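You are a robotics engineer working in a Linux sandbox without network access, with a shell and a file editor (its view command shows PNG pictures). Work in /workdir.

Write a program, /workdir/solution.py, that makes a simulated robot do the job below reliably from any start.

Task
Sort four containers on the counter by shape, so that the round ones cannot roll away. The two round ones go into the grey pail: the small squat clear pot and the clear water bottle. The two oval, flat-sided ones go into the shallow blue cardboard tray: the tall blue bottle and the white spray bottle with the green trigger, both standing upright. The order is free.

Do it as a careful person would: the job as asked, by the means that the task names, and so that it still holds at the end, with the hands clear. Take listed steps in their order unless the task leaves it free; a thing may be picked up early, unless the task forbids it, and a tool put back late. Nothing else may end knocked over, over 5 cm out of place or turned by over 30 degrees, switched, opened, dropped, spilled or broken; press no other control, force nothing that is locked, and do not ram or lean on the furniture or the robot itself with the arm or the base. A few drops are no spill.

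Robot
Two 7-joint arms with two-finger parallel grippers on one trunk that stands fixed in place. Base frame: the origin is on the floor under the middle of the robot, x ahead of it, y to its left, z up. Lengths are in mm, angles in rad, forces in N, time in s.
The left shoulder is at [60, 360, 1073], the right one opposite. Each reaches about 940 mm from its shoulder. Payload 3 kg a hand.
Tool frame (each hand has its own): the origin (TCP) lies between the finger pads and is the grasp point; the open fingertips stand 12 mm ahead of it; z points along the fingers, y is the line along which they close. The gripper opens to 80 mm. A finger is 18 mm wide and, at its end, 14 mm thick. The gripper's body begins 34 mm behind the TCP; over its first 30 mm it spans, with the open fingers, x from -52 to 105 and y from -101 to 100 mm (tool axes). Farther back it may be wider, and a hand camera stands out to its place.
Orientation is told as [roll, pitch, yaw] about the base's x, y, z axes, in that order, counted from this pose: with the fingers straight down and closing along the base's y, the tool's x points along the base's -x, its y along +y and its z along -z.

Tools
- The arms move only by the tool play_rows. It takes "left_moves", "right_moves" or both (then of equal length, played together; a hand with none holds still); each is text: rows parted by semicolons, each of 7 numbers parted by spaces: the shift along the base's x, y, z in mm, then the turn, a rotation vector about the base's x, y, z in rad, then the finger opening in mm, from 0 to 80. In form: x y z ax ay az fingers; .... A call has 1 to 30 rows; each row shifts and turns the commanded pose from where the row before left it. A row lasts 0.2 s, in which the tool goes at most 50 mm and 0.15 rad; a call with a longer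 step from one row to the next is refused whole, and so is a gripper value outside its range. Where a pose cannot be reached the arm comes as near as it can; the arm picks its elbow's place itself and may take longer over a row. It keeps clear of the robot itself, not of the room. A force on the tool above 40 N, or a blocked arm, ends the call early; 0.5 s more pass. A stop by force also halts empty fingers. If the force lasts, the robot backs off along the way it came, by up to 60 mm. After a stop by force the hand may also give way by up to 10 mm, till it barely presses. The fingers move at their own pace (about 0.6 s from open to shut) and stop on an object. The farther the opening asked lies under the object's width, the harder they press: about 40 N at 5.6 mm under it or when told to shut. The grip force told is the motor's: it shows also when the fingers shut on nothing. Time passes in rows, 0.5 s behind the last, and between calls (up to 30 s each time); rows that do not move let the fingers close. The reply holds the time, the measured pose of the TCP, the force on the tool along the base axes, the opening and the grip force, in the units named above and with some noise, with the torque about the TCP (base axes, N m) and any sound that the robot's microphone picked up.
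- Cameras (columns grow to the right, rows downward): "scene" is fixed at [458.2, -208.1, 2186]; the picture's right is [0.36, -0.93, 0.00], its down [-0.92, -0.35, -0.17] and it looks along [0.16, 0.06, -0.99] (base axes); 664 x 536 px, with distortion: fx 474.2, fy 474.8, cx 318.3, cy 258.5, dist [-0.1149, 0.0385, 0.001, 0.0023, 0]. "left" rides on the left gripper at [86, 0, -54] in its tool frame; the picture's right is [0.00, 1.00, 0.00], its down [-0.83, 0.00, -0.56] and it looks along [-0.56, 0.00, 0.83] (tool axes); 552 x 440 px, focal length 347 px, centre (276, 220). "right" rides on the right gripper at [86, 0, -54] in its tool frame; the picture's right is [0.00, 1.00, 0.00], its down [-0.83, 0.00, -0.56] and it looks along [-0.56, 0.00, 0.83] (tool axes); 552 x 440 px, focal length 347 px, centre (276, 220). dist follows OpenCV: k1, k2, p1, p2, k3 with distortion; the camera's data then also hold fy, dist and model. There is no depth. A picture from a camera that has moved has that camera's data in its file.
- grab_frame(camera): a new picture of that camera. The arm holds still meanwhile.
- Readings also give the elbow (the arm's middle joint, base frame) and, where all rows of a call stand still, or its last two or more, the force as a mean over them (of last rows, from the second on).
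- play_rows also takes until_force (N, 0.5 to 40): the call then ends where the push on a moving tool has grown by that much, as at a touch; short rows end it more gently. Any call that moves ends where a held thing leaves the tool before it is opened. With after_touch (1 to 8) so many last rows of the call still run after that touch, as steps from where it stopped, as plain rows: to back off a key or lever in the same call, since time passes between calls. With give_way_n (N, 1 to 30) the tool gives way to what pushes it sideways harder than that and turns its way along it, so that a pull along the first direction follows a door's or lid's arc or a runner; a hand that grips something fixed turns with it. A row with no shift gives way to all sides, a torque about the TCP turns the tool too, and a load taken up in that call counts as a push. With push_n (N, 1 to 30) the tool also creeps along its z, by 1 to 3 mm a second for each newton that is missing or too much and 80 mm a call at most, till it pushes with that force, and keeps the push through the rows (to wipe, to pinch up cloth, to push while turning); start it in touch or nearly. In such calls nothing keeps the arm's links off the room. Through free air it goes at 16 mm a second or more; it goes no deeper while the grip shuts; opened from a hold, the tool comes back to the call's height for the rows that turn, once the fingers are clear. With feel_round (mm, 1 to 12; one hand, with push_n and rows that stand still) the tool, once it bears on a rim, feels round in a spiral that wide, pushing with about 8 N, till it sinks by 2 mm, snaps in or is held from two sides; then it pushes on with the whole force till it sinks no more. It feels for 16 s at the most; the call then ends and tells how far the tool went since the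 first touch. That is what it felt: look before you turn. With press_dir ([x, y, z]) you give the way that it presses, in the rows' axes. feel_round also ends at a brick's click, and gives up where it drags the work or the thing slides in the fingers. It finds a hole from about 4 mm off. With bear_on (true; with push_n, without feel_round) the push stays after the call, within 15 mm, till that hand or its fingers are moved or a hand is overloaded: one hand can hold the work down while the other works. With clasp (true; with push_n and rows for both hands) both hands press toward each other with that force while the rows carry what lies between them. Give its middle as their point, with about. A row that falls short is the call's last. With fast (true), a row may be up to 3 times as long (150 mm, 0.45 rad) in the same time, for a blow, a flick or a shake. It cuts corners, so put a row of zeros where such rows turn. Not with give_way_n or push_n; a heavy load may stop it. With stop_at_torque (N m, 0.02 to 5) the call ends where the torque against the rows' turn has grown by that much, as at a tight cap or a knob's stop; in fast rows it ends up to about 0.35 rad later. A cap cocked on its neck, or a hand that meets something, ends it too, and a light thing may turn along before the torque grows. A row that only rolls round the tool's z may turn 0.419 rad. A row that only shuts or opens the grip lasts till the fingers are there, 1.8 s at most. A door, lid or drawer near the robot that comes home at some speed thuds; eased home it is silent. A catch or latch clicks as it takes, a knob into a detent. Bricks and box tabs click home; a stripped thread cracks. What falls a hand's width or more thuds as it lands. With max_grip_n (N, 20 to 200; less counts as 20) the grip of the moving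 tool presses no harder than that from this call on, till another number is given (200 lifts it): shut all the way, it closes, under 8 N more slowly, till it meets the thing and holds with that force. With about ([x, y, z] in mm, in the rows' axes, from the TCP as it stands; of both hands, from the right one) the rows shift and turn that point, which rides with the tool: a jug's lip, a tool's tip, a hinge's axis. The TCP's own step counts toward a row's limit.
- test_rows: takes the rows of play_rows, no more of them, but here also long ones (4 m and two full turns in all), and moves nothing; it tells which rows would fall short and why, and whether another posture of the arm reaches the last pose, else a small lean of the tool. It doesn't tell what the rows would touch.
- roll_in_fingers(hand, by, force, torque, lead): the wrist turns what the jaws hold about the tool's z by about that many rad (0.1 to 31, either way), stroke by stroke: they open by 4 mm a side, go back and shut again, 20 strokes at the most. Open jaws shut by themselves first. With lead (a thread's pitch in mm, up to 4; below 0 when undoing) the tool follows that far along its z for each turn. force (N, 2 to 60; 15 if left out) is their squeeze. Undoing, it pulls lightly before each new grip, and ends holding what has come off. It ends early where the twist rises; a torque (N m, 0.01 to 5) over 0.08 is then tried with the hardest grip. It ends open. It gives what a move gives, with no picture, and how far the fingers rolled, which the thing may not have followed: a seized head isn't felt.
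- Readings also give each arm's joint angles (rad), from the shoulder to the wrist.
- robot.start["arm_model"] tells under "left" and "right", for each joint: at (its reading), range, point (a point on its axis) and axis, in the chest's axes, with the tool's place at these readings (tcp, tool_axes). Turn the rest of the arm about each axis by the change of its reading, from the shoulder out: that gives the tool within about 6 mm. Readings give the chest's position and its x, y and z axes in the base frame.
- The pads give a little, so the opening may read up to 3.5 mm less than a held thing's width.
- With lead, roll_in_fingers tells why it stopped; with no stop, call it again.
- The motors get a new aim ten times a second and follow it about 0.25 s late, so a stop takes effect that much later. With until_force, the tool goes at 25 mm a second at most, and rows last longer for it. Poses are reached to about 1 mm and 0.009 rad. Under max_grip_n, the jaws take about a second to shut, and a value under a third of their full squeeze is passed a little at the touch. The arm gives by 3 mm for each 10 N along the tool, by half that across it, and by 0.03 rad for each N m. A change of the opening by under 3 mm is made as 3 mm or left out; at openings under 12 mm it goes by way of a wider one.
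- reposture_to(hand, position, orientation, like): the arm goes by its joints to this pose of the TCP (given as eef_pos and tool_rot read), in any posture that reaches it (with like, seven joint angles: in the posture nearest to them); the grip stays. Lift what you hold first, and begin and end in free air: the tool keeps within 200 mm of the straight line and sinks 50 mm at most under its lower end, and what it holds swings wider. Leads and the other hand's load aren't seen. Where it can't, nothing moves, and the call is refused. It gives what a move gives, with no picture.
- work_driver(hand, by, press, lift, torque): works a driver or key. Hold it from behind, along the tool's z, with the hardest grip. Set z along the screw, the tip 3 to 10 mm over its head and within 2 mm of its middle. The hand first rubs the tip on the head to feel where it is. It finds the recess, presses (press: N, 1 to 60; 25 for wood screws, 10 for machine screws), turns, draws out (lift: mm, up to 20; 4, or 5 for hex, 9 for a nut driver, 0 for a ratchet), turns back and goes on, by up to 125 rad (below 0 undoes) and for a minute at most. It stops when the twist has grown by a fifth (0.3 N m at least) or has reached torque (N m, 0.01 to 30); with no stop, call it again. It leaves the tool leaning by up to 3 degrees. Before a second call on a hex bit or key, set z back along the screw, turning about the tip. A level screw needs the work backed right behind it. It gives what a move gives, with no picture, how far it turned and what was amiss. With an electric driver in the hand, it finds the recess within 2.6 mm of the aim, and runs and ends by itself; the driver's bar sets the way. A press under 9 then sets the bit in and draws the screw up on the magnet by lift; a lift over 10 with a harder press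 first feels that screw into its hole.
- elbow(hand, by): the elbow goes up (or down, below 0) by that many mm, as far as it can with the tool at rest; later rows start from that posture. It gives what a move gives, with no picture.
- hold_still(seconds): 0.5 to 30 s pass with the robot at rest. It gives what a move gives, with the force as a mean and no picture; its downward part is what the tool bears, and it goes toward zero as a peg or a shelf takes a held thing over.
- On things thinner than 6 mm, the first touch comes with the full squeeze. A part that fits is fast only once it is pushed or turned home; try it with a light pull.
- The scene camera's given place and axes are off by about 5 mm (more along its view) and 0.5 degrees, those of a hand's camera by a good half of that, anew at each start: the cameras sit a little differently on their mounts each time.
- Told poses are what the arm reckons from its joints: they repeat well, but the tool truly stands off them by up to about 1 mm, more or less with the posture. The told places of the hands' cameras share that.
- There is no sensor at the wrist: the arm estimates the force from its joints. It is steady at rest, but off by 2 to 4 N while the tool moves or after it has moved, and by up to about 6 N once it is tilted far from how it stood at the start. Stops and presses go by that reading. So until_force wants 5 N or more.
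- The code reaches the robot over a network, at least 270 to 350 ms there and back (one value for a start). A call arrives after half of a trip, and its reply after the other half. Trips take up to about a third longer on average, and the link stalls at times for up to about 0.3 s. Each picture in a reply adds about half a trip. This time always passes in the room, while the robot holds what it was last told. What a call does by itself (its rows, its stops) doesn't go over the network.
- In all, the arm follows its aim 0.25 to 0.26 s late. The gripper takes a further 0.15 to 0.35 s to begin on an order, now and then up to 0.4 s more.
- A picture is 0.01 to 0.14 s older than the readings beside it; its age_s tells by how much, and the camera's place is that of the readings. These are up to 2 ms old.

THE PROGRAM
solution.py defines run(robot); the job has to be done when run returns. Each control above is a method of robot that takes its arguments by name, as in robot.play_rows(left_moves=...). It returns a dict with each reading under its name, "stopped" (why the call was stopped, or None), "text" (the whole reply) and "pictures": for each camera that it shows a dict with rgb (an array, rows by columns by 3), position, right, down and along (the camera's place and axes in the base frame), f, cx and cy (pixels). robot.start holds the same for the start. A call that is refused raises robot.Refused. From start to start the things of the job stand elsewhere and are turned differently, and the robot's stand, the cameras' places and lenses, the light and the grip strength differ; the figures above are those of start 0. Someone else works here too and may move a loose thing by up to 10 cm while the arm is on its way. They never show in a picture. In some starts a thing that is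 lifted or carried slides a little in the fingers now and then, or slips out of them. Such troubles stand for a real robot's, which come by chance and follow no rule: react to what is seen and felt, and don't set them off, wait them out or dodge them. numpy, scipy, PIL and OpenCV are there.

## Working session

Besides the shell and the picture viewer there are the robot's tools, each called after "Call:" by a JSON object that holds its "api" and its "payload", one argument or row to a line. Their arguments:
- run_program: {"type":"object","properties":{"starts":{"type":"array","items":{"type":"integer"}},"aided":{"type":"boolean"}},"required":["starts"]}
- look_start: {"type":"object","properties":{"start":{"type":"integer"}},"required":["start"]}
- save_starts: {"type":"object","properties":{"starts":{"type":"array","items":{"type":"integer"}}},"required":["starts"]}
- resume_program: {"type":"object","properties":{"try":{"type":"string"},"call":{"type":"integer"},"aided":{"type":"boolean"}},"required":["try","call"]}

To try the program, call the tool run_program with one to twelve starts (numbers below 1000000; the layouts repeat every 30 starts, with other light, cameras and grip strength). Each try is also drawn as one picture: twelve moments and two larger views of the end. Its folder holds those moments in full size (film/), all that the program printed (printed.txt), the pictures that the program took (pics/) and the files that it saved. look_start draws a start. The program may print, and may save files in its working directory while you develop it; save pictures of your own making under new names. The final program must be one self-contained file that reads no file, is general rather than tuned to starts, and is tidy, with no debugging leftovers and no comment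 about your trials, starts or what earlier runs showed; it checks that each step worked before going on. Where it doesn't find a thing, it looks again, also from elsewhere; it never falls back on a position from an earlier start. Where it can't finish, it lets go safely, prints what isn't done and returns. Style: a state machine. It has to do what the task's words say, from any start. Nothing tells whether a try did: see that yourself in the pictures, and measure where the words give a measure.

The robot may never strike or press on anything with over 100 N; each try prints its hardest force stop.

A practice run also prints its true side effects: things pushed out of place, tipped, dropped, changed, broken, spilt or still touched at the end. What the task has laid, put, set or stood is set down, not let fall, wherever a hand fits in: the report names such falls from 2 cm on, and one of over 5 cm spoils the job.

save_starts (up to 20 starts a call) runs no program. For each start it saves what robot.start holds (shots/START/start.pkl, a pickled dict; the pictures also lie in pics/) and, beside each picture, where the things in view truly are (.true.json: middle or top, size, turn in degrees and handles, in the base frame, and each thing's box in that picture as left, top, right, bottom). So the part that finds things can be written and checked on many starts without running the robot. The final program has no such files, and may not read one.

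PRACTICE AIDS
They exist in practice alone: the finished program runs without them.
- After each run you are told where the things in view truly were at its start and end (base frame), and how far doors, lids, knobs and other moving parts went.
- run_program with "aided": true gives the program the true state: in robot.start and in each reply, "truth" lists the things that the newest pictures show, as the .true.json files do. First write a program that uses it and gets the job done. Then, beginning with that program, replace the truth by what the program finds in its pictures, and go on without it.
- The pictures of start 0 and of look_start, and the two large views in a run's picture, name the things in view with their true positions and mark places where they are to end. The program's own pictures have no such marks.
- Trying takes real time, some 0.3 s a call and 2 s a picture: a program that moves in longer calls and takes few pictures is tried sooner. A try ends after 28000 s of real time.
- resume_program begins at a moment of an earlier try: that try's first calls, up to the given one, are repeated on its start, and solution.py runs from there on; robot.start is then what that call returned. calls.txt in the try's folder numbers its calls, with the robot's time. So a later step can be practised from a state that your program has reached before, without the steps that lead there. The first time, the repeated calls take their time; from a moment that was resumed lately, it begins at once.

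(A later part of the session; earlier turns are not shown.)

Call:
{"api": "run_program", "payload": {
  "starts": [4,5,6,7,8,9],
  "aided": true
}}

```text
start 4: the program ran to its end; ended at 157 s after 89 calls; force stops 1, the hardest at 48 N; side effects: none; picture: runs/006_start4/film.png
truly, at the start (base frame, mm): spray bottle middle [893.0, -235.0, 1050.0], turned -173.0 degrees; painting set box top [655.0, -650.0, 918.0], turned -169.0 degrees; fabric softener middle [570.0, -257.0, 1046.0], turned -121.0 degrees; touch-up pot middle [576.0, -32.0, 925.0], turned 164.0 degrees; pail grey top [595.0, 249.0, 919.0], turned 8.0 degrees; water bottle middle [755.0, -77.0, 1021.0], turned 96.0 degrees; lid middle [570.0, -257.0, 1163.0], turned -121.0 degrees; lid middle [755.0, -77.0, 1125.0], turned 96.0 degrees; paint pail middle [595.0, 249.0, 998.0], turned 8.0 degrees
truly, at the end (base frame, mm): spray bottle middle [540.0, -674.0, 1087.0], turned -167.0 degrees; painting set box top [655.0, -650.0, 918.0], turned -169.0 degrees; fabric softener middle [733.0, -636.0, 1083.0], turned -113.0 degrees; touch-up pot middle [600.0, 286.0, 951.0], turned 172.0 degrees; water bottle middle [584.0, 265.0, 1024.0], turned 141.0 degrees; lid middle [576.0, 313.0, 1115.0], turned 141.0 degrees; spray bottle trigger middle [576.0, -666.0, 1177.0], turned to -0.0 degrees (shut 0.0, open 20.0)
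truly, parts that move: spray bottle trigger turns from 0 (shut) to 20 (open) degrees: -0 at the start, -0 to -0 on the way, -0 at the end; peninsula top drawer slides from 0 (shut) to 400 (open) mm: 0 at the start, 0 to 0 on the way, 0 at the end; dishwasher rinse button slides from 0 (shut) to 3 (open) mm: -0 at the start, -0 to -0 on the way, -0 at the end; wall anchor case lid turns from 0 (shut) to 120 (open) degrees: -0 at the start, -0 to -0 on the way, -0 at the end
.3 33.2  
   truth carry water bottle [755. -76. 954.] -> [658. 124. 955.] 99 tilt 0
carry left t 141.1 [ 6.5720e+02  1.2410e+02  1.3166e+03 -3.9000e-01  4.3000e-01] err [ 0.12  0.5  -0.3   0.   -0.  ] q [-0.075, 0.031, 0.461, 1.546, -0.016, 1.134, -0.002] F [-0.6, 0.6, -5.8] open 31.3 32.9  
   truth carry water bottle [658. 124. 955.] -> [ 657.  125. 1109.] 99 tilt 0
carry left t 143.4 [ 5.9200e+02  2.4680e+02  1.3169e+03 -3.5000e-01  4.3000e-01] err [-1.07 -1.51  0.   -0.   -0.  ] q [-0.148, -0.295, 0.281, 1.885, 0.188, 1.121, -0.26] F [1.2, 0.4, -3.6] open 31.3 33.2  
   truth carry water bottle [ 657.  125. 1109.] -> [ 592.  247. 1110.] 101 tilt 0
lower left t 147.7 [ 5.9390e+02  2.4750e+02  1.1895e+03 -3.4000e-01  4.7000e-01] err [ 8.30e-01 -8.10e-01  3.06e+01  0.00e+00  3.00e-02] q [-0.112, -0.307, 0.283, 2.238, 0.23, 0.747, -0.3] F [0.4, 2.4, 0.4] open 31.5 32.7 stopped in row 11 (left hand): the force on the tool passed its limit at 48 N (the readings are from after the stop); the commanded pose is now the measured one 
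   truth lower clear pot [593. 248. 907.] -> [596. 245. 904.] 148 tilt 79
   truth lower water bottle [ 593.  248. 1110.] -> [597. 247. 982.] 102 tilt 0
touch left t 149.1 [ 5.9400e+02  2.4780e+02  1.1895e+03 -3.4000e-01  4.7000e-01] err [ 8.300e-01 -4.100e-01  8.876e+01  0.000e+00  3.000e-02] q [-0.112, -0.309, 0.279, 2.238, 0.234, 0.75, -0.302] F [-0.2, 1.8, -2.4] open 31.5 32.9 stopped in row 3 (left hand): the force on the tool changed by as much as was asked; the commanded pose now lies on the row's line, as far along as the tool got 
grip left 80.0 80.0 0.0  
   truth grip clear pot [596. 246. 904.] -> [593. 268. 908.] 159 tilt 77
   truth grip water bottle [597. 247. 982.] -> [602. 204. 961.] 114 tilt 28
   truth grip pail [595. 249. 915.] -> [596. 246. 914.] 8 tilt 0
retreat left t 152.8 [ 5.6780e+02  2.5740e+02  1.2801e+03 -3.4000e-01  4.7000e-01] err [-0.42  0.49 -0.4   0.   -0.  ] q [-0.11, -0.405, 0.236, 2.096, 0.225, 0.988, -0.295] F [-0.6, 2.8, -0.3] open 80.0 0.1  
   truth retreat clear pot [593. 268. 908.] -> [600. 286. 907.] 172 tilt 89
   truth retreat water bottle [602. 204. 961.] -> [584. 265. 909.] 141 tilt 28
   truth retreat pail [596. 246. 914.] -> [593. 237. 915.] 12 tilt 0
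home left t 156.2 [3.6930e+02 4.0040e+02 1.3598e+03 0.0000e+00 1.0000e-02] err [-0.7   0.4  -0.2   0.    0.01] q [-0.269, -0.637, 0.075, 1.911, 0.052, 1.862, -0.188] F [0.1, 0.7, 3.2] open 80.0 0.1  
===== water bottle [584. 265. 909.]

start 5: the program ran to its end; ended at 144 s after 83 calls; force stops 0; side effects: none; picture: runs/006_start5/film.png
truly, at the start (base frame, mm): spray bottle middle [823.0, -436.0, 1050.0], turned -171.0 degrees; painting set box top [705.0, -650.0, 918.0], turned -169.0 degrees; fabric softener middle [582.0, -340.0, 1046.0], turned 85.0 degrees; touch-up pot middle [571.0, 85.0, 925.0], turned 148.0 degrees; pail grey top [728.0, 130.0, 919.0], turned 99.0 degrees; water bottle middle [613.0, -36.0, 1021.0], turned 66.0 degrees; lid middle [582.0, -340.0, 1163.0], turned 85.0 degrees; lid middle [613.0, -36.0, 1125.0], turned 66.0 degrees
truly, at the end (base frame, mm): spray bottle middle [591.0, -673.0, 1087.0], turned -166.0 degrees; painting set box top [705.0, -650.0, 918.0], turned -169.0 degrees; fabric softener middle [745.0, -642.0, 1083.0], turned 89.0 degrees; water bottle middle [737.0, 128.0, 1045.0], turned 70.0 degrees; spray bottle trigger middle [626.0, -664.0, 1177.0], turned to -0.0 degrees (shut 0.0, open 20.0)
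truly, parts that move: spray bottle trigger turns from 0 (shut) to 20 (open) degrees: -0 at the start, -0 to -0 on the way, -0 at the end; peninsula top drawer slides from 0 (shut) to 400 (open) mm: 0 at the start, 0 to 0 on the way, 0 at the end
2, -0.108, 1.854, -0.054, 0.7, 0.161] F [-1.9, 1.1, -5.2] open 31.3 33.9  
   truth lift water bottle [613. -36. 915.] -> [613. -36. 928.] 66 tilt 0
pred q [ 0.49  0.3  -0.23  1.18  0.16  1.24 -0.21]
carry left t 120.5 [ 6.1310e+02 -3.6100e+01  1.1638e+03 -5.0000e-01  4.4000e-01] err [ 0.7 -0.4  0.5  0.   0. ] q [0.73, 0.138, -0.105, 1.801, -0.054, 0.766, 0.155] F [-1.8, 2.9, -4.6] open 31.3 33.8  
   truth carry water bottle [613. -36. 928.] -> [614. -36. 955.] 67 tilt 0
carry left t 122.0 [ 6.2800e+02  1.3700e+01  1.1623e+03 -4.9000e-01  4.3000e-01] err [-0.09 -0.6  -1.    0.   -0.01] q [0.677, 0.093, -0.129, 1.861, -0.021, 0.756, 0.066] F [0.5, -0.2, -4.7] open 31.3 34.2  
   truth carry water bottle [614. -36. 955.] -> [628.  14. 954.] 67 tilt 0
carry left t 124.5 [ 6.2810e+02  1.5200e+01  1.3182e+03 -4.9000e-01  4.4000e-01] err [ 0.01  0.9  -0.1   0.    0.  ] q [0.658, 0.105, -0.113, 1.449, -0.016, 1.15, 0.054] F [-1.8, 2.6, -5.7] open 31.3 34.4  
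   truth carry water bottle [628.  14. 954.] -> [ 629.   15. 1110.] 68 tilt 0
carry left t 126.9 [ 7.3320e+02  1.2860e+02  1.3186e+03 -4.8000e-01  4.5000e-01] err [-0.61 -0.09  0.3  -0.01  0.01] q [0.538, 0.3, -0.293, 1.19, 0.192, 1.23, -0.23] F [-1.0, 0.0, -4.5] open 31.3 33.8  
   truth carry water bottle [ 629.   15. 1110.] -> [ 734.  128. 1110.] 69 tilt 0
lower left t 130.9 [ 7.3460e+02  1.2930e+02  1.1727e+03 -4.7000e-01  4.4000e-01] err [ 0.79  0.61  0.4   0.   -0.  ] q [0.555, 0.248, -0.265, 1.634, 0.176, 0.843, -0.251] F [0.2, 3.0, -3.7] open 31.3 34.1  
   truth lower water bottle [ 735.  128. 1109.] -> [735. 129. 964.] 70 tilt 0
touch left t 134.1 [ 7.3490e+02  1.2860e+02  1.1468e+03 -4.7000e-01  4.4000e-01] err [ 1.09 -0.09 44.5   0.   -0.  ] q [0.552, 0.262, -0.258, 1.681, 0.185, 0.785, -0.26] F [0.8, 1.7, -1.0] open 31.3 34.5 stopped in row 12 (left hand): the force on the tool changed by as much as was asked; the commanded pose now lies on the row's line, as far along as the tool got 
   truth touch water bottle [735. 129. 964.] -> [736. 129. 938.] 70 tilt 0
grip left 80.0 79.7 0.1  
retreat left t 137.8 [ 7.1170e+02  1.4090e+02  1.2383e+03 -4.7000e-01  4.4000e-01] err [-0.54  0.72  0.51  0.    0.  ] q [0.546, 0.154, -0.258, 1.59, 0.133, 0.976, -0.225] F [-0.2, 0.9, 0.9] open 79.7 0.0  
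home left t 142.3 [ 370.1  400.1 1359.7    0.    -0. ] err [ 0.1  0.1 -0.3  0.  -0. ] q [0.351, -0.667, -0.264, 1.901, -0.162, 1.887, 0.094] F [0.6, 1.3, 0.6] open 79.7 0.2  
===== water bottle [737. 128. 938.]

start 6: the program crashed; ended at 103 s after 60 calls; force stops 0; side effects: none; picture: runs/006_start6/film.png
truly, at the start (base frame, mm): spray bottle middle [788.0, -355.0, 1050.0], turned -94.0 degrees; painting set box top [705.0, -600.0, 918.0], turned -169.0 degrees; fabric softener middle [664.0, -364.0, 1046.0], turned 163.0 degrees; touch-up pot middle [562.0, -91.0, 925.0], turned 103.0 degrees; water bottle middle [870.0, 37.0, 1021.0], turned -154.0 degrees; lid middle [664.0, -364.0, 1163.0], turned 163.0 degrees; spray bottle trigger middle [791.0, -318.0, 1140.0], turned to -0.0 degrees (shut 0.0, open 20.0)
truly, at the end (base frame, mm): spray bottle middle [587.0, -621.0, 1087.0], turned -102.0 degrees; painting set box top [705.0, -600.0, 918.0], turned -169.0 degrees; fabric softener middle [784.0, -585.0, 1083.0], turned 160.0 degrees; touch-up pot middle [562.0, -91.0, 925.0], turned 103.0 degrees; water bottle middle [870.0, 37.0, 1021.0], turned -154.0 degrees; spray bottle trigger middle [595.0, -585.0, 1177.0], turned to -0.0 degrees (shut 0.0, open 20.0)
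truly, parts that move: spray bottle trigger turns from 0 (shut) to 20 (open) degrees: -0 at the start, -0 to -0 on the way, -0 at the end
    0.  ] q [-0.058, -0.07, -0.148, 1.826, 0.274, 1.382, -1.585] F [1.3, 1.0, -8.0] open 23.9 31.8  
   truth carry spray bottle [ 780. -358.  955.] -> [ 601. -423.  954.] 76 tilt 0
carry right t 84.4 [ 6.0100e+02 -4.2300e+02  1.2639e+03  1.3300e+00  2.8000e-01] err [-1.    0.17  0.7   0.    0.  ] q [-0.061, -0.054, -0.152, 1.658, 0.271, 1.529, -1.552] F [0.4, 1.9, -9.1] open 23.9 31.7  
   truth carry spray bottle [ 601. -423.  954.] -> [ 601. -423. 1013.] 76 tilt 0
carry right t 87.4 [ 5.8750e+02 -6.2360e+02  1.2621e+03  1.3600e+00  2.7000e-01] err [ 0.53 -0.43 -1.1  -0.   -0.01] q [-0.276, 0.19, -0.328, 1.342, 0.318, 1.717, -1.929] F [2.1, 1.7, -8.8] open 23.9 31.8  
   truth carry spray bottle [ 601. -423. 1013.] -> [ 587. -625. 1011.] 78 tilt 0
lower right t 90.0 [ 5.8650e+02 -6.2320e+02  1.2283e+03  1.3600e+00  2.8000e-01] err [-0.47 -0.03  1.1  -0.    0.  ] q [-0.269, 0.162, -0.323, 1.463, 0.312, 1.63, -1.944] F [0.8, 1.0, -7.8] open 23.9 32.0  
   truth lower spray bottle [ 587. -625. 1012.] -> [ 586. -623.  978.] 78 tilt 0
touch right t 93.1 [ 5.8690e+02 -6.2360e+02  1.2021e+03  1.3600e+00  2.8000e-01] err [-0.07 -0.43 44.9  -0.    0.  ] q [-0.265, 0.152, -0.319, 1.545, 0.309, 1.559, -1.958] F [0.7, -0.5, -6.1] open 23.9 32.4 stopped in row 11 (right hand): the force on the tool changed by as much as was asked; the commanded pose now lies on the row's line, as far along as the tool got 
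   truth touch spray bottle [ 586. -623.  978.] -> [ 586. -623.  952.] 78 tilt 0
grip right 80.0 80.1 0.0  
retreat right t 96.8 [ 5.825e+02 -6.394e+02  1.295e+03  1.360e+00  2.800e-01] err [-0.83  0.45 -0.21  0.   -0.  ] q [-0.33, 0.258, -0.333, 1.161, 0.351, 1.843, -1.937] F [-0.3, 1.3, 0.1] open 80.1 0.0  
home right t 101.6 [ 3.6960e+02 -4.0040e+02  1.3602e+03 -0.0000e+00  1.0000e-02] err [-0.4  -0.4   0.2  -0.    0.01] q [-0.326, -0.641, 0.11, 1.909, 0.066, 1.862, -0.218] F [0.6, 0.6, -0.6] open 80.1 0.1  
===== spray bottle [ 586. -624.  952.]
===== clear pot [562. -91. 915.]
Traceback (most recent call last):
  File "solution.py", line 589, in run
    if not b.things[name].upright or is_inside(b.things[name],b.things[CONTAINER[name]]): break
                                                              ~~~~~~~~^^^^^^^^^^^^^^^^^
KeyError: 'pail'

start 7: the program ran to its end; ended at 146 s after 84 calls; force stops 0; side effects: none; picture: runs/006_start7/film.png
truly, at the start (base frame, mm): spray bottle middle [895.0, -220.0, 1050.0], turned 155.0 degrees; painting set box top [555.0, -550.0, 918.0], turned -169.0 degrees; fabric softener middle [691.0, -278.0, 1046.0], turned -3.0 degrees; touch-up pot middle [479.0, 1.0, 925.0], turned 70.0 degrees; pail grey top [499.0, 315.0, 919.0], turned 129.0 degrees; water bottle middle [782.0, 86.0, 1021.0], turned 31.0 degrees; lid middle [691.0, -278.0, 1163.0], turned -3.0 degrees; lid middle [782.0, 86.0, 1125.0], turned 31.0 degrees; paint pail middle [499.0, 315.0, 998.0], turned 129.0 degrees; spray paint can middle [858.0, 190.0, 1016.0], turned 80.0 degrees
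truly, at the end (base frame, mm): spray bottle middle [459.0, -572.0, 1087.0], turned 107.0 degrees; painting set box top [555.0, -550.0, 918.0], turned -169.0 degrees; fabric softener middle [655.0, -530.0, 1083.0], turned 0.0 degrees; water bottle middle [502.0, 315.0, 1045.0], turned 33.0 degrees; lid middle [502.0, 315.0, 1148.0], turned 33.0 degrees; spray bottle trigger middle [470.0, -607.0, 1177.0], turned to -0.0 degrees (shut 0.0, open 20.0); lid middle [655.0, -530.0, 1200.0], turned 0.0 degrees; paint pail middle [499.0, 315.0, 998.0], turned 129.0 degrees
truly, parts that move: spray bottle trigger turns from 0 (shut) to 20 (open) degrees: -0 at the start, -0 to -0 on the way, -0 at the end; dishwasher rinse button slides from 0 (shut) to 3 (open) mm: -0 at the start, -0 to -0 on the way, -0 at the end
 1.131, 0.199] F [-0.1, -1.0, -5.1] open 31.4 41.7  
   truth lift water bottle [782.  86. 915.] -> [783.  86. 930.] 31 tilt 0
pred q [-0.02 -0.5   0.07  2.02  0.09  1.35 -0.21]
carry left t 122.6 [ 7.8250e+02  8.5900e+01  1.1611e+03 -2.4000e-01  2.8000e-01] err [ 0.1 -0.3 -0.8 -0.  -0. ] q [0.23, 0.583, 0.218, 1.094, -0.175, 1.201, 0.194] F [0.2, -0.8, -7.2] open 31.4 42.4  
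   truth carry water bottle [783.  86. 930.] -> [783.  86. 954.] 32 tilt 0
carry left t 125.9 [ 6.1760e+02  2.3650e+02  1.1634e+03 -2.4000e-01  2.8000e-01] err [-0.52  0.3   1.5   0.    0.  ] q [0.037, -0.133, 0.169, 2.065, 0.045, 0.925, -0.056] F [1.7, 0.3, -4.3] open 31.4 42.1  
   truth carry water bottle [783.  86. 954.] -> [619. 236. 956.] 32 tilt 0
carry left t 129.1 [ 6.1820e+02  2.3620e+02  1.3167e+03 -2.5000e-01  2.8000e-01] err [ 0.08  0.   -0.2  -0.01  0.  ] q [0.038, -0.106, 0.164, 1.642, 0.031, 1.325, -0.051] F [-0.6, 0.7, -5.5] open 31.4 42.6  
   truth carry water bottle [619. 236. 956.] -> [ 619.  236. 1110.] 32 tilt 0
carry left t 131.5 [ 4.9880e+02  3.1530e+02  1.3168e+03 -2.4000e-01  2.8000e-01] err [-0.1 -1.1 -0.1  0.  -0. ] q [0.005, -0.503, 0.058, 2.019, 0.073, 1.351, -0.19] F [0.2, -1.7, -5.9] open 31.4 42.2  
   truth carry water bottle [ 619.  236. 1110.] -> [ 500.  316. 1110.] 32 tilt 0
lower left t 135.2 [ 4.9930e+02  3.1650e+02  1.1709e+03 -2.5000e-01  2.8000e-01] err [ 0.4  0.1  0.  -0.  -0. ] q [0.017, -0.536, 0.056, 2.421, 0.096, 0.986, -0.222] F [-1.1, -0.3, -5.0] open 31.4 41.6  
   truth lower water bottle [ 500.  316. 1110.] -> [500. 316. 964.] 32 tilt 0
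touch left t 138.2 [ 4.9890e+02  3.1660e+02  1.1454e+03 -2.5000e-01  2.8000e-01] err [-0.   0.2 44.5 -0.  -0. ] q [0.019, -0.524, 0.056, 2.477, 0.098, 0.918, -0.225] F [0.0, -0.2, -4.5] open 31.4 41.6 stopped in row 11 (left hand): the force on the tool changed by as much as was asked; the commanded pose now lies on the row's line, as far along as the tool got 
   truth touch water bottle [500. 316. 964.] -> [500. 316. 938.] 33 tilt 0
grip left 80.0 80.0 0.1  
retreat left t 142.4 [ 4.8300e+02  3.2140e+02  1.2382e+03 -2.5000e-01  2.8000e-01] err [-0.    1.15 -0.46  0.    0.  ] q [0.016, -0.593, 0.042, 2.293, 0.084, 1.168, -0.216] F [0.0, -0.6, -1.7] open 80.0 0.1  
home left t 145.3 [3.7030e+02 3.9960e+02 1.3599e+03 0.0000e+00 1.0000e-02] err [ 0.3  -0.4  -0.1   0.    0.01] q [-0.096, -0.634, -0.019, 1.911, -0.007, 1.857, -0.112] F [1.3, -0.6, 1.2] open 80.0 0.0  
===== water bottle [502. 315. 938.]

start 8: the program ran to its end; ended at 149 s after 84 calls; force stops 0; side effects: none; picture: runs/006_start8/film.png
truly, at the start (base frame, mm): spray bottle middle [774.0, -362.0, 1050.0], turned 72.0 degrees; painting set box top [655.0, -600.0, 918.0], turned -169.0 degrees; fabric softener middle [634.0, -325.0, 1046.0], turned -81.0 degrees; touch-up pot middle [566.0, -165.0, 925.0], turned 180.0 degrees; water bottle middle [553.0, 37.0, 1021.0], turned 131.0 degrees; lid middle [553.0, 37.0, 1125.0], turned 131.0 degrees; lid middle [634.0, -325.0, 1163.0], turned -81.0 degrees; spray bottle trigger middle [763.0, -396.0, 1140.0], turned to -0.0 degrees (shut 0.0, open 20.0); paint pail middle [617.0, 191.0, 998.0], turned 173.0 degrees
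truly, at the end (base frame, mm): spray bottle middle [537.0, -626.0, 1087.0], turned 77.0 degrees; painting set box top [655.0, -600.0, 918.0], turned -169.0 degrees; fabric softener middle [732.0, -585.0, 1083.0], turned -76.0 degrees; water bottle middle [615.0, 192.0, 1045.0], turned 131.0 degrees; spray bottle trigger middle [529.0, -662.0, 1177.0], turned to -0.0 degrees (shut 0.0, open 20.0); lid middle [615.0, 191.0, 1148.0], turned 131.0 degrees; lid middle [732.0, -585.0, 1200.0], turned -76.0 degrees
truly, parts that move: spray bottle trigger turns from 0 (shut) to 20 (open) degrees: -0 at the start, -0 to -0 on the way, -0 at the end; dishwasher rinse button slides from 0 (shut) to 3 (open) mm: -0 at the start, -0 to -0 on the way, -0 at the end; dishwasher start button slides from 0 (shut) to 3 (open) mm: -0 at the start, -0 to -0 on the way, -0 at the end; dishwasher cancel button slides from 0 (shut) to 3 (open) mm: -0 at the start, -0 to -0 on the way, -0 at the end; peninsula top drawer slides from 0 (shut) to 400 (open) mm: 0 at the start, 0 to 0 on the way, 0 at the end
.269, 0.138] F [0.3, -0.5, -4.8] open 31.2 22.8  
   truth lift water bottle [553.  37. 915.] -> [553.  37. 929.] 131 tilt 0
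pred q [ 0.12  0.17  0.2   1.22 -0.03  1.76 -0.12]
carry left t 126.3 [ 5.5390e+02  3.7400e+01  1.1627e+03 -4.6000e-01  1.0000e-02] err [ 0.7   0.    0.2  -0.    0.01] q [0.288, 0.086, 0.3, 1.731, -0.019, 1.323, 0.131] F [1.1, 0.5, -6.5] open 31.2 22.9  
   truth carry water bottle [553.  37. 929.] -> [554.  36. 955.] 130 tilt 0
carry left t 127.8 [ 5.7690e+02  3.7100e+01  1.1621e+03 -4.6000e-01 -0.0000e+00] err [-0.77 -0.3  -0.4   0.   -0.  ] q [0.29, 0.159, 0.295, 1.637, -0.051, 1.356, 0.134] F [1.2, -0.9, -5.4] open 31.2 23.3  
   truth carry water bottle [554.  36. 955.] -> [577.  37. 954.] 131 tilt 0
carry left t 130.3 [ 5.7820e+02  3.8000e+01  1.3177e+03 -4.6000e-01 -0.0000e+00] err [ 0.53  0.6   0.2  -0.   -0.  ] q [0.333, 0.302, 0.304, 1.033, -0.091, 1.822, 0.141] F [1.6, 0.3, -4.8] open 31.2 23.6  
   truth carry water bottle [577.  37. 954.] -> [ 577.   38. 1110.] 130 tilt 0
carry left t 132.8 [ 6.1650e+02  1.9000e+02  1.3183e+03 -4.4000e-01 -0.0000e+00] err [-0.3 -1.1  0.8  0.   0. ] q [0.131, 0.166, 0.195, 1.215, -0.037, 1.765, -0.124] F [-0.4, -0.1, -4.1] open 31.2 23.0  
   truth carry water bottle [ 577.   38. 1110.] -> [ 616.  190. 1111.] 132 tilt 0
lower left t 136.8 [ 6.1640e+02  1.9160e+02  1.1709e+03 -4.4000e-01 -0.0000e+00] err [-0.4  0.5 -0.6 -0.  -0. ] q [0.113, 0.061, 0.185, 1.737, -0.007, 1.349, -0.14] F [0.8, -1.5, -5.9] open 31.2 23.2  
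   truth lower water bottle [ 616.  191. 1110.] -> [615. 191. 963.] 131 tilt 0
touch left t 139.8 [ 6.1660e+02  1.9140e+02  1.1462e+03 -4.4000e-01 -0.0000e+00] err [-0.2  0.3 44.7 -0.   0. ] q [0.117, 0.065, 0.185, 1.794, -0.016, 1.285, -0.134] F [0.3, -1.2, -5.3] open 31.2 22.7 stopped in row 11 (left hand): the force on the tool changed by as much as was asked; the commanded pose now lies on the row's line, as far along as the tool got 
   truth touch water bottle [615. 191. 963.] -> [616. 191. 938.] 131 tilt 0
grip left 80.0 80.0 0.0  
retreat left t 143.5 [ 6.1640e+02  1.9170e+02  1.2413e+03 -4.4000e-01 -0.0000e+00] err [0.  0.1 0.1 0.  0. ] q [0.119, 0.077, 0.185, 1.538, -0.017, 1.529, -0.136] F [0.2, -1.2, 0.4] open 80.0 0.0  
home left t 147.5 [ 3.7030e+02  4.0040e+02  1.3597e+03 -0.0000e+00  1.0000e-02] err [ 0.3   0.4  -0.3  -0.    0.01] q [-0.059, -0.634, -0.042, 1.911, -0.019, 1.859, -0.103] F [-0.2, -0.4, -2.5] open 80.0 0.1  
===== water bottle [615. 192. 938.]

start 9: the program ran to its end; ended at 154 s after 85 calls; force stops 0; side effects: none; picture: runs/006_start9/film.png
truly, at the start (base frame, mm): spray bottle middle [796.0, -360.0, 1050.0], turned 113.0 degrees; painting set box top [705.0, -600.0, 918.0], turned -169.0 degrees; fabric softener middle [583.0, -287.0, 1046.0], turned 28.0 degrees; touch-up pot middle [582.0, -55.0, 925.0], turned -129.0 degrees; water bottle middle [925.0, 40.0, 1021.0], turned 89.0 degrees; lid middle [583.0, -287.0, 1163.0], turned 28.0 degrees; spray bottle trigger middle [810.0, -394.0, 1140.0], turned to -0.0 degrees (shut 0.0, open 20.0); paint pail middle [701.0, 341.0, 998.0], turned 87.0 degrees
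truly, at the end (base frame, mm): spray bottle middle [587.0, -625.0, 1087.0], turned 108.0 degrees; painting set box top [705.0, -600.0, 918.0], turned -169.0 degrees; fabric softener middle [764.0, -590.0, 1083.0], turned 29.0 degrees; water bottle middle [704.0, 340.0, 1045.0], turned 138.0 degrees; spray bottle trigger middle [598.0, -660.0, 1177.0], turned to -0.0 degrees (shut 0.0, open 20.0); lid middle [704.0, 340.0, 1148.0], turned 138.0 degrees
truly, parts that move: spray bottle trigger turns from 0 (shut) to 20 (open) degrees: -0 at the start, -0 to -0 on the way, -0 at the end; dishwasher rinse button slides from 0 (shut) to 3 (open) mm: -0 at the start, -0 to -0 on the way, -0 at the end; dishwasher start button slides from 0 (shut) to 3 (open) mm: -0 at the start, -0 to -0 on the way, -0 at the end; peninsula top drawer slides from 0 (shut) to 400 (open) mm: 0 at the start, 0 to 0 on the way, 0 at the end; wall anchor case lid turns from 0 (shut) to 120 (open) degrees: -0 at the start, -0 to -0 on the way, -0 at the end
 0.5, -7.9] open 31.1 26.2  
   truth lift water bottle [925.  40. 915.] -> [925.  39. 929.] 89 tilt 0
pred q [-0.04 -0.13  0.09  1.94 -0.69  0.52 -2.28]
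carry left t 126.7 [ 9.0860e+02  4.5200e+01  1.1618e+03 -3.6400e+00 -9.6000e-01] err [-0.38  0.62  0.2   0.    0.  ] q [0.049, 0.93, 0.557, 0.923, -0.426, 0.426, -3.164] F [1.4, 0.4, -7.2] open 31.1 25.9  
   truth carry water bottle [925.  39. 929.] -> [909.  45. 955.] 89 tilt 0
carry left t 129.6 [ 8.2630e+02  2.3850e+02  1.1618e+03 -3.1400e+00 -9.7000e-01] err [ 0.23 -0.7   0.2   0.   -0.  ] q [0.133, 0.353, -0.026, 1.726, -0.674, 0.129, -2.405] F [0.6, -0.8, -7.1] open 31.1 25.3  
   truth carry water bottle [909.  45. 955.] -> [827. 239. 955.] 118 tilt 0
carry left t 132.0 [ 8.2630e+02  2.3910e+02  1.3172e+03 -3.1400e+00 -9.6000e-01] err [ 0.23 -0.1   0.6   0.    0.  ] q [0.003, 0.276, 0.183, 1.473, -0.393, 0.469, -2.728] F [1.3, 1.0, -7.2] open 31.0 26.2  
   truth carry water bottle [827. 239. 955.] -> [ 827.  239. 1110.] 118 tilt 0
carry left t 135.2 [ 7.0530e+02  3.3990e+02  1.3164e+03 -2.8000e+00 -9.6000e-01] err [ 0.63  0.28 -0.2  -0.   -0.  ] q [-0.028, -0.133, 0.082, 1.939, -0.681, 0.515, -2.279] F [-1.9, -0.7, -6.1] open 31.1 26.0  
   truth carry water bottle [ 827.  239. 1110.] -> [ 706.  340. 1110.] 137 tilt 0
lower left t 138.8 [ 7.0420e+02  3.3990e+02  1.1709e+03 -2.7900e+00 -9.6000e-01] err [-0.47  0.28  0.3  -0.    0.01] q [-0.098, -0.038, 0.099, 2.126, -1.15, 0.311, -1.803] F [-0.6, 0.2, -3.9] open 31.0 26.2  
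   truth lower water bottle [ 706.  339. 1110.] -> [704. 340. 964.] 137 tilt 0
touch left t 142.0 [ 7.0420e+02  3.3960e+02  1.1451e+03 -2.7900e+00 -9.6000e-01] err [-4.70e-01 -2.00e-02  4.45e+01  1.00e-02  0.00e+00] q [-0.101, -0.005, 0.098, 2.131, -1.288, 0.3, -1.66] F [-0.4, -0.2, -4.3] open 31.0 25.7 stopped in row 12 (left hand): the force on the tool changed by as much as was asked; the commanded pose now lies on the row's line, as far along as the tool got 
   truth touch water bottle [704. 340. 964.] -> [704. 340. 938.] 138 tilt 0
grip left 80.0 80.0 0.1  
retreat left t 145.6 [ 6.5340e+02  3.2070e+02  1.2213e+03 -2.7900e+00 -9.6000e-01] err [ 0.12 -0.16 -1.13  0.    0.  ] q [-0.033, -0.237, 0.094, 2.238, -0.974, 0.393, -1.943] F [0.4, 1.0, -1.0] open 80.0 0.1  
home left t 153.0 [ 369.8  398.5 1361.1    0.    -0. ] err [-0.2 -1.5  1.1  0.  -0. ] q [-0.347, -0.634, 0.124, 1.901, 0.077, 1.874, -0.223] F [0.8, 0.7, -1.3] open 80.0 0.0  
===== water bottle [704. 340. 938.]
```

```bash
cd /workdir; for s in 4 5 6 7 8 9; do echo == $s; grep -E "truth|MOVED|thud|leaves|left the|slid" runs/006_start$s/printed.txt | grep -v "truth carry\|truth lift\|truth lower\|truth touch" | cut -c1-200; done; echo; for s in 005_start0 005_start1 005_start2 005_start3 006_start4 006_start5 006_start6 006_start7 006_start8 006_start9; do echo $s; grep -E "^touch" runs/$s/printed.txt | sed -E 's/.*err (\[[^]]*\]).*open ([0-9. ]*).*/\1 \2/' ; done
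```

```text
== 4
   truth approach clear pot [576. -32. 915.] -> [650.   0. 915.] 164 tilt 0
MOVED LATE
grip left 80.0 80.0 0.0  thud
   truth grip clear pot [ 594.  250. 1034.] -> [593. 248. 907.] 147 tilt 79
   truth grip clear pot [596. 246. 904.] -> [593. 268. 908.] 159 tilt 77
   truth grip water bottle [597. 247. 982.] -> [602. 204. 961.] 114 tilt 28
   truth grip pail [595. 249. 915.] -> [596. 246. 914.] 8 tilt 0
   truth retreat clear pot [593. 268. 908.] -> [600. 286. 907.] 172 tilt 89
   truth retreat water bottle [602. 204. 961.] -> [584. 265. 909.] 141 tilt 28
   truth retreat pail [596. 246. 914.] -> [593. 237. 915.] 12 tilt 0
== 5
grip left 80.0 79.9 0.1  thud
   truth grip clear pot [ 728.  130. 1041.] -> [734. 129. 919.] 142 tilt 0
== 6
carry right t 21.1 [ 6.641e+02 -3.643e+02  1.199e+03 -1.200e-01  2.800e-01] err [-0.2   0.3   1.11  0.    0.  ] q [0.044, -0.038, -0.042, 1.866, -0.042, 1.037, 0.138] F [0.5, 1.8, -2.2] open 39.8 0.0 
   truth grip blue bottle [ 664. -363.  915.] -> [ 663. -366.  915.] 164 tilt 0
   truth grip spray bottle [ 788. -358.  915.] -> [ 788. -359.  915.] 74 tilt 0
== 7
grip left 80.0 80.0 0.2  thud
   truth grip clear pot [ 499.  316. 1035.] -> [499. 316. 919.] 75 tilt 0
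== 8
grip left 80.0 80.0 0.0  thud
   truth grip clear pot [ 617.  191. 1033.] -> [617. 191. 919.] 179 tilt 0
== 9
grip left 80.0 80.0 0.0  thud
   truth grip clear pot [ 701.  341. 1034.] -> [704. 341. 919.] -126 tilt 0

005_start0
[ 0.1   0.66 66.1   0.    0.  ] 48.6 37.2 
[-0.21 -0.12 45.3   0.    0.  ] 23.9 40.0 
[-0.5 -0.1 44.4 -0.  -0. ] 31.5 40.3 
005_start1
[ 0.36 -0.07 45.5   0.    0.  ] 49.0 33.5 
[-0.08 -0.87 45.1  -0.    0.  ] 24.1 34.2 
[ 0.28 -0.05 44.7  -0.   -0.  ] 31.7 33.8 
005_start2
[-0.26  0.06 45.3  -0.   -0.  ] 49.4 23.9 
[-1.81e+00 -3.10e-01  7.28e+01 -0.00e+00 -1.00e-02] 23.8 23.7 
[ 2.380e+00 -7.000e-02  8.808e+01 -0.000e+00  2.000e-02] 26.8 24.5 
005_start3
[-0.65  0.11 45.    0.   -0.  ] 48.8 21.9 
[-3.0e-02 -1.4e-01  4.5e+01  0.0e+00 -0.0e+00] 24.0 22.1 
[-0.5  1.  44.4  0.   0. ] 31.6 21.8 
006_start4
[ 0.07 -0.39 61.8  -0.   -0.  ] 49.7 32.7 
[ 0.14 -0.49 45.    0.   -0.  ] 24.1 32.6 
[ 8.300e-01 -4.100e-01  8.876e+01  0.000e+00  3.000e-02] 31.5 32.9 
006_start5
[ 0.2   0.57 45.6   0.   -0.  ] 49.7 34.1 
[ 0.73  0.46 44.8   0.   -0.  ] 24.0 34.4 
[ 1.09 -0.09 44.5   0.   -0.  ] 31.3 34.5 
006_start6
[ 3.00e-02 -5.50e-01  4.52e+01 -0.00e+00 -0.00e+00] 49.4 32.2 
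[-0.07 -0.43 44.9  -0.    0.  ] 23.9 32.4 
006_start7
[5.30e-01 3.30e-01 4.55e+01 1.00e-02 0.00e+00] 49.0 41.8 
[-0.07  0.29 45.1  -0.    0.  ] 24.0 42.7 
[-0.   0.2 44.5 -0.  -0. ] 31.4 41.6 
006_start8
[ 4.30e-01 -1.40e-01  4.53e+01  0.00e+00 -1.00e-02] 48.4 22.6 
[ 6.30e-01  1.50e-01  4.52e+01  1.00e-02 -0.00e+00] 24.0 23.3 
[-0.2  0.3 44.7 -0.   0. ] 31.2 22.7 
006_start9
[-0.29 -0.34 45.3   0.    0.  ] 48.6 25.6 
[-0.46  0.64 45.1   0.   -0.  ] 24.0 26.0 
[-4.70e-01 -2.00e-02  4.45e+01  1.00e-02  0.00e+00] 31.0 25.7 
```

```bash
cd /workdir; sed -n 1,40p runs/006_start6/printed.txt | cut -c1-420; echo; sed -n 1,28p runs/006_start4/printed.txt | cut -c1-300; grep -n -B8 -A8 "MOVED LATE" runs/006_start4/printed.txt | cut -c1-260
```

```text
home left t 3.3 [ 370.4  399.1 1359.9    0.     0. ] err [ 0.4 -0.9 -0.1  0.   0. ] q [0.386, -0.67, -0.276, 1.901, -0.18, 1.888, 0.11] F [0.5, 0.7, -1.2] open 80.1 0.1  
home right t 5.1 [ 369.6 -399.4 1359.7    0.     0. ] err [-0.4  0.6 -0.3  0.   0. ] q [0.042, -0.637, -0.094, 1.909, -0.058, 1.864, -0.051] F [1.6, 2.3, -0.8] open 80.1 0.0  
===== blue bottle [ 664. -364.  915.]
to hover right t 11.3 [ 6.4850e+02 -3.6190e+02  1.2523e+03 -1.3000e-01  2.8000e-01] err [ 0.89  0.06  0.75 -0.   -0.  ] q [0.049, -0.082, -0.038, 1.78, -0.049, 1.171, 0.147] F [-0.6, 1.9, -0.5] open 80.1 0.0  
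approach right t 14.5 [ 6.6420e+02 -3.6470e+02  1.1574e+03 -1.3000e-01  2.8000e-01] err [ 0.2 -0.7 -0.6 -0.   0. ] q [0.044, -0.026, -0.044, 1.958, -0.037, 0.93, 0.143] F [1.1, 1.1, -0.5] open 80.1 0.1  
grip right 0 49.7 32.3  
lift right t 18.5 [ 6.6430e+02 -3.6460e+02  1.1727e+03 -1.2000e-01  2.8000e-01] err [ 0.3 -0.6 -0.3  0.  -0. ] q [0.044, -0.03, -0.042, 1.923, -0.042, 0.976, 0.14] F [0.5, 0.8, -11.4] open 49.7 31.5  
   truth lift blue bottle [ 664. -364.  915.] -> [ 663. -365.  930.] 164 tilt 0
pred q [-0.21  0.51 -0.18  0.96  0.13  1.4  -0.15]
carry right t 21.1 [ 6.641e+02 -3.643e+02  1.199e+03 -1.200e-01  2.800e-01] err [-0.2   0.3   1.11  0.    0.  ] q [0.044, -0.038, -0.042, 1.866, -0.042, 1.037, 0.138] F [0.5, 1.8, -2.2] open 39.8 0.0 stopped in row 2 (right hand): the held thing left the tool; the commanded pose is now the measured one 
   truth carry blue bottle [ 663. -365.  930.] -> [ 663. -365.  915.] 164 tilt 0
grip right 80.0 79.3 0.0  
   truth grip blue bottle [ 664. -363.  915.] -> [ 663. -366.  915.] 164 tilt 0
retreat right t 26.1 [ 6.4770e+02 -3.6200e+02  1.2919e+03 -1.2000e-01  2.8000e-01] err [-0.07  0.25 -0.57  0.    0.  ] q [0.045, -0.068, -0.037, 1.662, -0.04, 1.272, 0.134] F [0.2, 0.3, -0.6] open 79.3 0.1  
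home right t 29.7 [ 3.6970e+02 -4.0020e+02  1.3609e+03  0.0000e+00  1.0000e-02] err [-0.3  -0.2   0.9   0.    0.01] q [0.023, -0.635, -0.086, 1.906, -0.054, 1.862, -0.061] F [2.2, 0.0, 0.0] open 79.3 0.1  
===== blue bottle [ 663. -366.  915.]
to hover right t 35.3 [ 6.4750e+02 -3.6440e+02  1.2509e+03 -1.3000e-01  2.7000e-01] err [ 0.88 -0.49 -0.65 -0.   -0.01] q [0.03, -0.082, -0.026, 1.782, -0.038, 1.175, 0.143] F [0.5, 1.3, 0.2] open 79.3 0.0  
approach right t 38.3 [ 6.6200e+02 -3.6580e+02  1.1579e+03 -1.3000e-01  2.9000e-01] err [-1.    0.2  -0.1  -0.    0.01] q [0.026, -0.035, -0.028, 1.969, -0.049, 0.923, 0.152] F [-0.5, 1.2, -0.5] open 79.3 0.1  
grip right 0 49.7 32.2  
lift right t 42.3 [ 6.6360e+02 -3.6650e+02  1.1725e+03 -1.3000e-01  2.7000e-01] err [ 0.6  -0.5  -0.5  -0.   -0.01] q [0.026, -0.031, -0.028, 1.923, -0.038, 0.977, 0.145] F [1.0, 0.6, -12.0] open 49.7 32.3  
   truth lift blue bottle [ 663. -366.  915.] -> [ 663. -366.  928.] 164 tilt 0
pred q [-0.23  0.61 -0.15  0.79  0.12  1.45 -0.13]
carry right t 44.7 [ 6.6330e+02 -3.6620e+02  1.1982e+03 -1.3000e-01  2.7000e-01] err [-0.3   0.3   0.01  0.    0.  ] q [0.026, -0.038, -0.026, 1.866, -0.047, 1.042, 0.148] F [0.3, 1.7, -11.1] open 49.7 32.0  
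   truth carry blue bottle [ 663. -366.  928.] -> [ 663. -367.  954.] 164 tilt 0
carry right t 46.1 [ 6.827e+02 -4.004e+02  1.198e+03 -1.400e-01  2.700e-01] err [ 0.7  -0.4  -0.19  0.01 -0.  ] q [-0.003, 0.026, -0.058, 1.787, -0.017, 1.056, 0.084] F [0.2, 1.7, -11.7] open 49.7 31.5  
   truth carry blue bottle [ 663. -367.  954.] -> [ 682. -400.  954.] 164 tilt 0
carry right t 47.6 [ 6.8150e+02 -4.0050e+02  1.2561e+03 -1.5000e-01  2.8000e-01] err [-0.5 -0.5 -0.1 -0.   0. ] q [-0.002, 0.026, -0.056, 1.644, -0.026, 1.194, 0.094] F [0.6, 1.3, -12.2] open 49.7 32.1  
   truth carry blue bottle [ 682. -400.  954.] -> [ 682. -401. 1013.] 163 tilt 0
carry right t 50.7 [ 7.8340e+02 -5.8350e+02  1.2562e+03 -2.1000e-01  2.9000e-01] err [0.93 0.75 0.   0.   0.  ] q [-0.236, 0.613, -0.14, 0.794, 0.12, 1.45, -0.127] F [0.1, 1.5, -11.0] open 49.7 32.0  
   truth carry blue bottle [ 682. -401. 1013.] -> [ 785. -584. 1013.] 160 tilt 0
lower right t 53.3 [ 7.8210e+02 -5.8350e+02  1.2207e+03 -2.1000e-01  2.9000e-01] err [-0.37  0.75  0.5  -0.    0.  ] q [-0.215, 0.527, -0.145, 1.03, 0.108, 1.3, -0.129] F [-0.2, 0.6, -10.7] open 49.4 31.6  
   truth lower blue bottle [ 785. -584. 1013.] -> [ 783. -584.  977.] 160 tilt 0
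touch right t 56.4 [ 7.8250e+02 -5.8480e+02  1.1954e+03 -2.2000e-01  2.9000e-01] err [ 3.00e-02 -5.50e-01  4.52e+01 -0.00e+00 -0.00e+00] q [-0.209, 0.508, -0.145, 1.126, 0.108, 1.225, -0.134] F [0.6, -0.7, -8.7] open 49.4 32.2 stopped in row 11 (right hand): the force on the tool changed by as much as was asked; the commanded pose now lies on the row's line, as far along as the tool got 
   truth touch blue bottle [ 783. -584.  977.] -> [ 784. -585.  952.] 160 tilt 0
grip right 80.0 79.6 0.1  
retreat right t 59.9 [ 7.4960e+02 -5.7560e+02  1.2896e+03 -2.2000e-01  2.9000e-01] err [-0.28  0.12 -0.2  -0.    0.  ] q [-0.22, 0.464, -0.147, 0.944, 0.101, 1.452, -0.124] F [-0.2, 2.8, -1.8] open 79.6 0.1  
home right t 64.2 [ 370.1 -400.6 1358.8   -0.     0. ] err [ 0.1 -0.6 -1.2 -0.   0. ] q [-0.093, -0.632, -0.021, 1.913, -0.012, 1.859, -0.112] F [0.2, 0.0, -1.0] open 79.6 0.2  
===== blue bottle [ 784. -585.  952.]
===== spray bottle [ 788. -358.  915.]
to hover right t 70.9 [ 7.4880e+02 -3.7060e+02  1.2605e+03  1.3000e+00  2.8000e-01] err [ 0.24 -0.09  0.95  0.   -0.  ] q [-0.028, 0.501, -0.122, 0.906, 0.333, 1.691, -1.381] F [1.6, 1.3, -0.2] open 79.6 0.1  

home left t 2.5 [ 369.6  400.4 1359.3   -0.    -0. ] err [-0.4  0.4 -0.7 -0.  -0. ] q [0.199, -0.649, -0.183, 1.908, -0.112, 1.873, 0.017] F [0.0, 0.6, 0.9] open 80.0 0.1  
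home right t 3.8 [ 369.2 -399.7 1360.1    0.     0. ] err [-0.8  0.3  0.1  0.   0. ] q [0.054, -0.637, -0.101, 1.908, -0.063, 1.868, -0.047] F [-0.6, -0.7, -0.6] open 80.0 0.0  
===== blue bottle [ 570. -257.  915.]
to hover right t 9.6 [ 5.5370e+02 -2.5860e+02  1.2519e+03  9.0000e-02  2.8000e-01] err [ 0.16 -0.25  0.35  0.    0.  ] q [0.129, -0.346, 0.072, 2.056, -0.009, 1.152, 0.117] F [-0.7, -1.3, -0.5] open 80.0 0.1  
approach right t 12.6 [ 5.6970e+02 -2.5740e+02  1.1577e+03  7.0000e-02  2.8000e-01] err [-0.3  -0.4  -0.3  -0.01  0.  ] q [0.124, -0.283, 0.077, 2.236, -0.017, 0.908, 0.136] F [-1.3, -0.7, 0.4] open 80.0 0.0  
grip right 0 49.1 33.5  
lift right t 17.1 [ 5.6980e+02 -2.5680e+02  1.1744e+03  8.0000e-02  2.8000e-01] err [-0.2  0.2  1.4  0.  -0. ] q [0.126, -0.29, 0.077, 2.199, -0.016, 0.955, 0.126] F [0.9, 0.4, 3.5] open 49.7 33.0  
pred q [-0.28  0.5  -0.24  0.97  0.3   1.47 -0.7 ]
carry right t 19.1 [ 5.6940e+02 -2.5670e+02  1.1962e+03  8.0000e-02  2.8000e-01] err [-0.4  0.1 -1.6 -0.  -0. ] q [0.126, -0.297, 0.077, 2.149, -0.016, 1.012, 0.126] F [0.3, -1.0, -10.9] open 49.7 33.0  
   truth carry blue bottle [ 569. -257.  915.] -> [ 569. -257.  937.] -120 tilt 0
carry right t 22.3 [ 6.8970e+02 -4.5030e+02  1.1974e+03  1.5000e-01  2.8000e-01] err [ 0.7  -0.3  -0.4  -0.01 -0.  ] q [-0.019, 0.07, -0.15, 1.735, 0.11, 1.075, -0.356] F [-1.2, 0.2, -10.6] open 49.7 33.5  
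   truth carry blue bottle [ 569. -257.  937.] -> [ 689. -450.  938.] -116 tilt 0
carry right t 23.7 [ 6.8950e+02 -4.4960e+02  1.2554e+03  1.6000e-01  2.8000e-01] err [ 0.5  0.4 -0.4  0.  -0. ] q [-0.023, 0.08, -0.15, 1.573, 0.108, 1.23, -0.351] F [-0.7, -1.0, -10.8] open 49.7 32.7  
   truth carry blue bottle [ 689. -450.  938.] -> [ 688. -449.  996.] -116 tilt 0
carry right t 26.6 [ 7.3350e+02 -6.3450e+02  1.2561e+03  2.2000e-01  2.9000e-01] err [-0.23  0.21  0.3   0.    0.01] q [-0.295, 0.489, -0.222, 0.988, 0.29, 1.45, -0.702] F [-0.3, -0.4, -9.9] open 49.7 33.2  
   truth carry blue bottle [ 688. -449.  996.] -> [ 734. -634.  996.] -112 tilt 0
lower right t 29.1 [ 7.3310e+02 -6.3490e+02  1.2188e+03  2.1000e-01  2.8000e-01] err [-0.63 -0.19 -1.   -0.01 -0.  ] q [-0.272, 0.45, -0.223, 1.143, 0.274, 1.344, -0.707] F [-1.0, 2.0, -10.1] open 49.7 32.8  
   truth lower blue bottle [ 734. -635.  995.] -> [ 732. -635.  959.] -113 tilt 0
touch right t 31.0 [ 7.3380e+02 -6.3510e+02  1.2116e+03  2.1000e-01  2.8000e-01] err [ 0.07 -0.39 61.8  -0.   -0.  ] q [-0.271, 0.445, -0.223, 1.169, 0.274, 1.323, -0.712] F [0.3, -1.6, -7.9] open 49.7 32.7 stopped in row 5 (right hand): the force on the tool changed by as much as was asked; the com
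   truth touch blue bottle [ 732. -635.  959.] -> [ 733. -636.  952.] -113 tilt 0
grip right 80.0 79.6 0.0  
retreat right t 34.5 [ 7.0250e+02 -6.3070e+02  1.3053e+03  2.1000e-01  2.8000e-01] err [-0.29  0.63 -0.27  0.   -0.  ] q [-0.307, 0.436, -0.222, 0.934, 0.271, 1.566, -0.682] F [0.1, -1.0, -0.7] open 79.6 0.0  
home right t 38.7 [ 369.2 -401.2 1360.     0.     0. ] err [-0.8 -1.2  0.   0.   0. ] q [-0.141, -0.634, 0.003, 1.909, 0.007, 1.862, -0.141] F [0.3, -0.8, -1.0] open 79.6 0.0  
===== blue bottle [ 733. -636.  952.]
===== spray bottle [ 890. -235.  915.]
to hover right t 45.1 [ 8.5550e+02 -2.3920e+02  1.2538e+03  1.2000e-01  6.0000e-01] err [ 0.81  0.5  -0.28  0.   -0.01] q [0.037, 0.522, 0.175, 1.094, -0.131, 0.93, 0.086] F [-1.8, -1.4, 0.6] open 79.6 0.2  
approach right t 48.4 [ 8.9060e+02 -2.3580e+02  1.1664e+03  1.2000e-01  6.1000e-01] err [ 0.58 -0.43  0.4   0.    0.  ] q [0.051, 0.653, 0.154, 1.108, -0.152, 0.778, 0.096] F [-2.5, 0.0, 0.6] open 79.6 0.1  
grip right 0 24.1 33.1  
44-grip right 80.0 79.6 0.0  
45-retreat right t 72.3 [ 5.025e+02 -6.820e+02  1.291e+03  2.200e-01  6.100e-01] err [-0.53  0.05 -0.33 -0.   -0.  ] q [-0.424, -0.265, -0.304, 1.939, 0.457, 1.119, -1.084] F [0.4, 0.3, -0.5] open 79.6 0.0  
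46-home right t 76.0 [ 370.1 -400.2 1359.9   -0.     0. ] err [ 0.1 -0.2 -0.1 -0.   0. ] q [-0.461, -0.649, 0.183, 1.908, 0.113, 1.869, -0.279] F [-0.6, -1.8, -0.1] open 79.6 0.0  
47-===== spray bottle [ 537. -675.  952.]
48-===== clear pot [576. -32. 915.]
49-to hover left t 83.1 [ 5.7560e+02 -3.2200e+01  1.0261e+03 -5.3000e-01  0.0000e+00] err [-0.4 -0.2 -0.9  0.   0. ] q [0.482, 0.344, 0.19, 1.73, -0.077, 1.075, 0.169] F [0.1, 2.6, -0.3] open 80.0 0.1  
50-approach left t 86.3 [ 5.759e+02 -3.190e+01  9.328e+02 -5.400e-01  0.000e+00] err [-0.1   0.1   0.8  -0.01  0.  ] q [0.483, 0.457, 0.182, 1.815, -0.098, 0.878, 0.171] F [0.9, 0.7, 0.9] open 80.0 0.1  
51-   truth approach clear pot [576. -32. 915.] -> [650.   0. 915.] 164 tilt 0
52:MOVED LATE
53- left t 89.7 [ 5.7600e+02 -3.1600e+01  1.0263e+03 -5.3000e-01 -0.0000e+00] err [ 0.   0.4 -0.7  0.  -0. ] q [0.48, 0.344, 0.192, 1.728, -0.077, 1.077, 0.168] F [0.5, -2.4, -0.7] open 80.0 0.0  
54-===== clear pot [650.   0. 915.]
55-to hover left t 93.8 [ 649.8    -0.   1027.2    -1.21   -0.  ] err [-0.2 -0.   0.2  0.  -0. ] q [0.347, 0.492, 0.25, 1.508, -0.131, 1.161, -0.59] F [-1.8, 0.2, 0.7] open 80.0 0.1  
56-approach left t 97.0 [ 6.497e+02  4.000e-01  9.322e+02 -1.210e+00 -0.000e+00] err [-0.3   0.4   0.2   0.01 -0.  ] q [0.354, 0.59, 0.234, 1.604, -0.161, 0.969, -0.569] F [0.4, -0.1, 1.4] open 80.0 0.1  
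57-grip left 0 64.5 18.5  
58-lift left t 100.7 [ 6.497e+02 -6.000e-01  9.468e+02 -1.210e+00  0.000e+00] err [-0.3  -0.6  -0.2   0.01  0.  ] q [0.347, 0.572, 0.241, 1.593, -0.148, 0.993, -0.576] F [0.4, 0.7, 0.7] open 64.5 18.6  
59-   truth lift clear pot [650.   1. 915.] -> [650.  -1. 929.] 164 tilt 0
60-pred q [ 0.09 -0.04  0.12  1.97  0.    1.21 -0.93]
```

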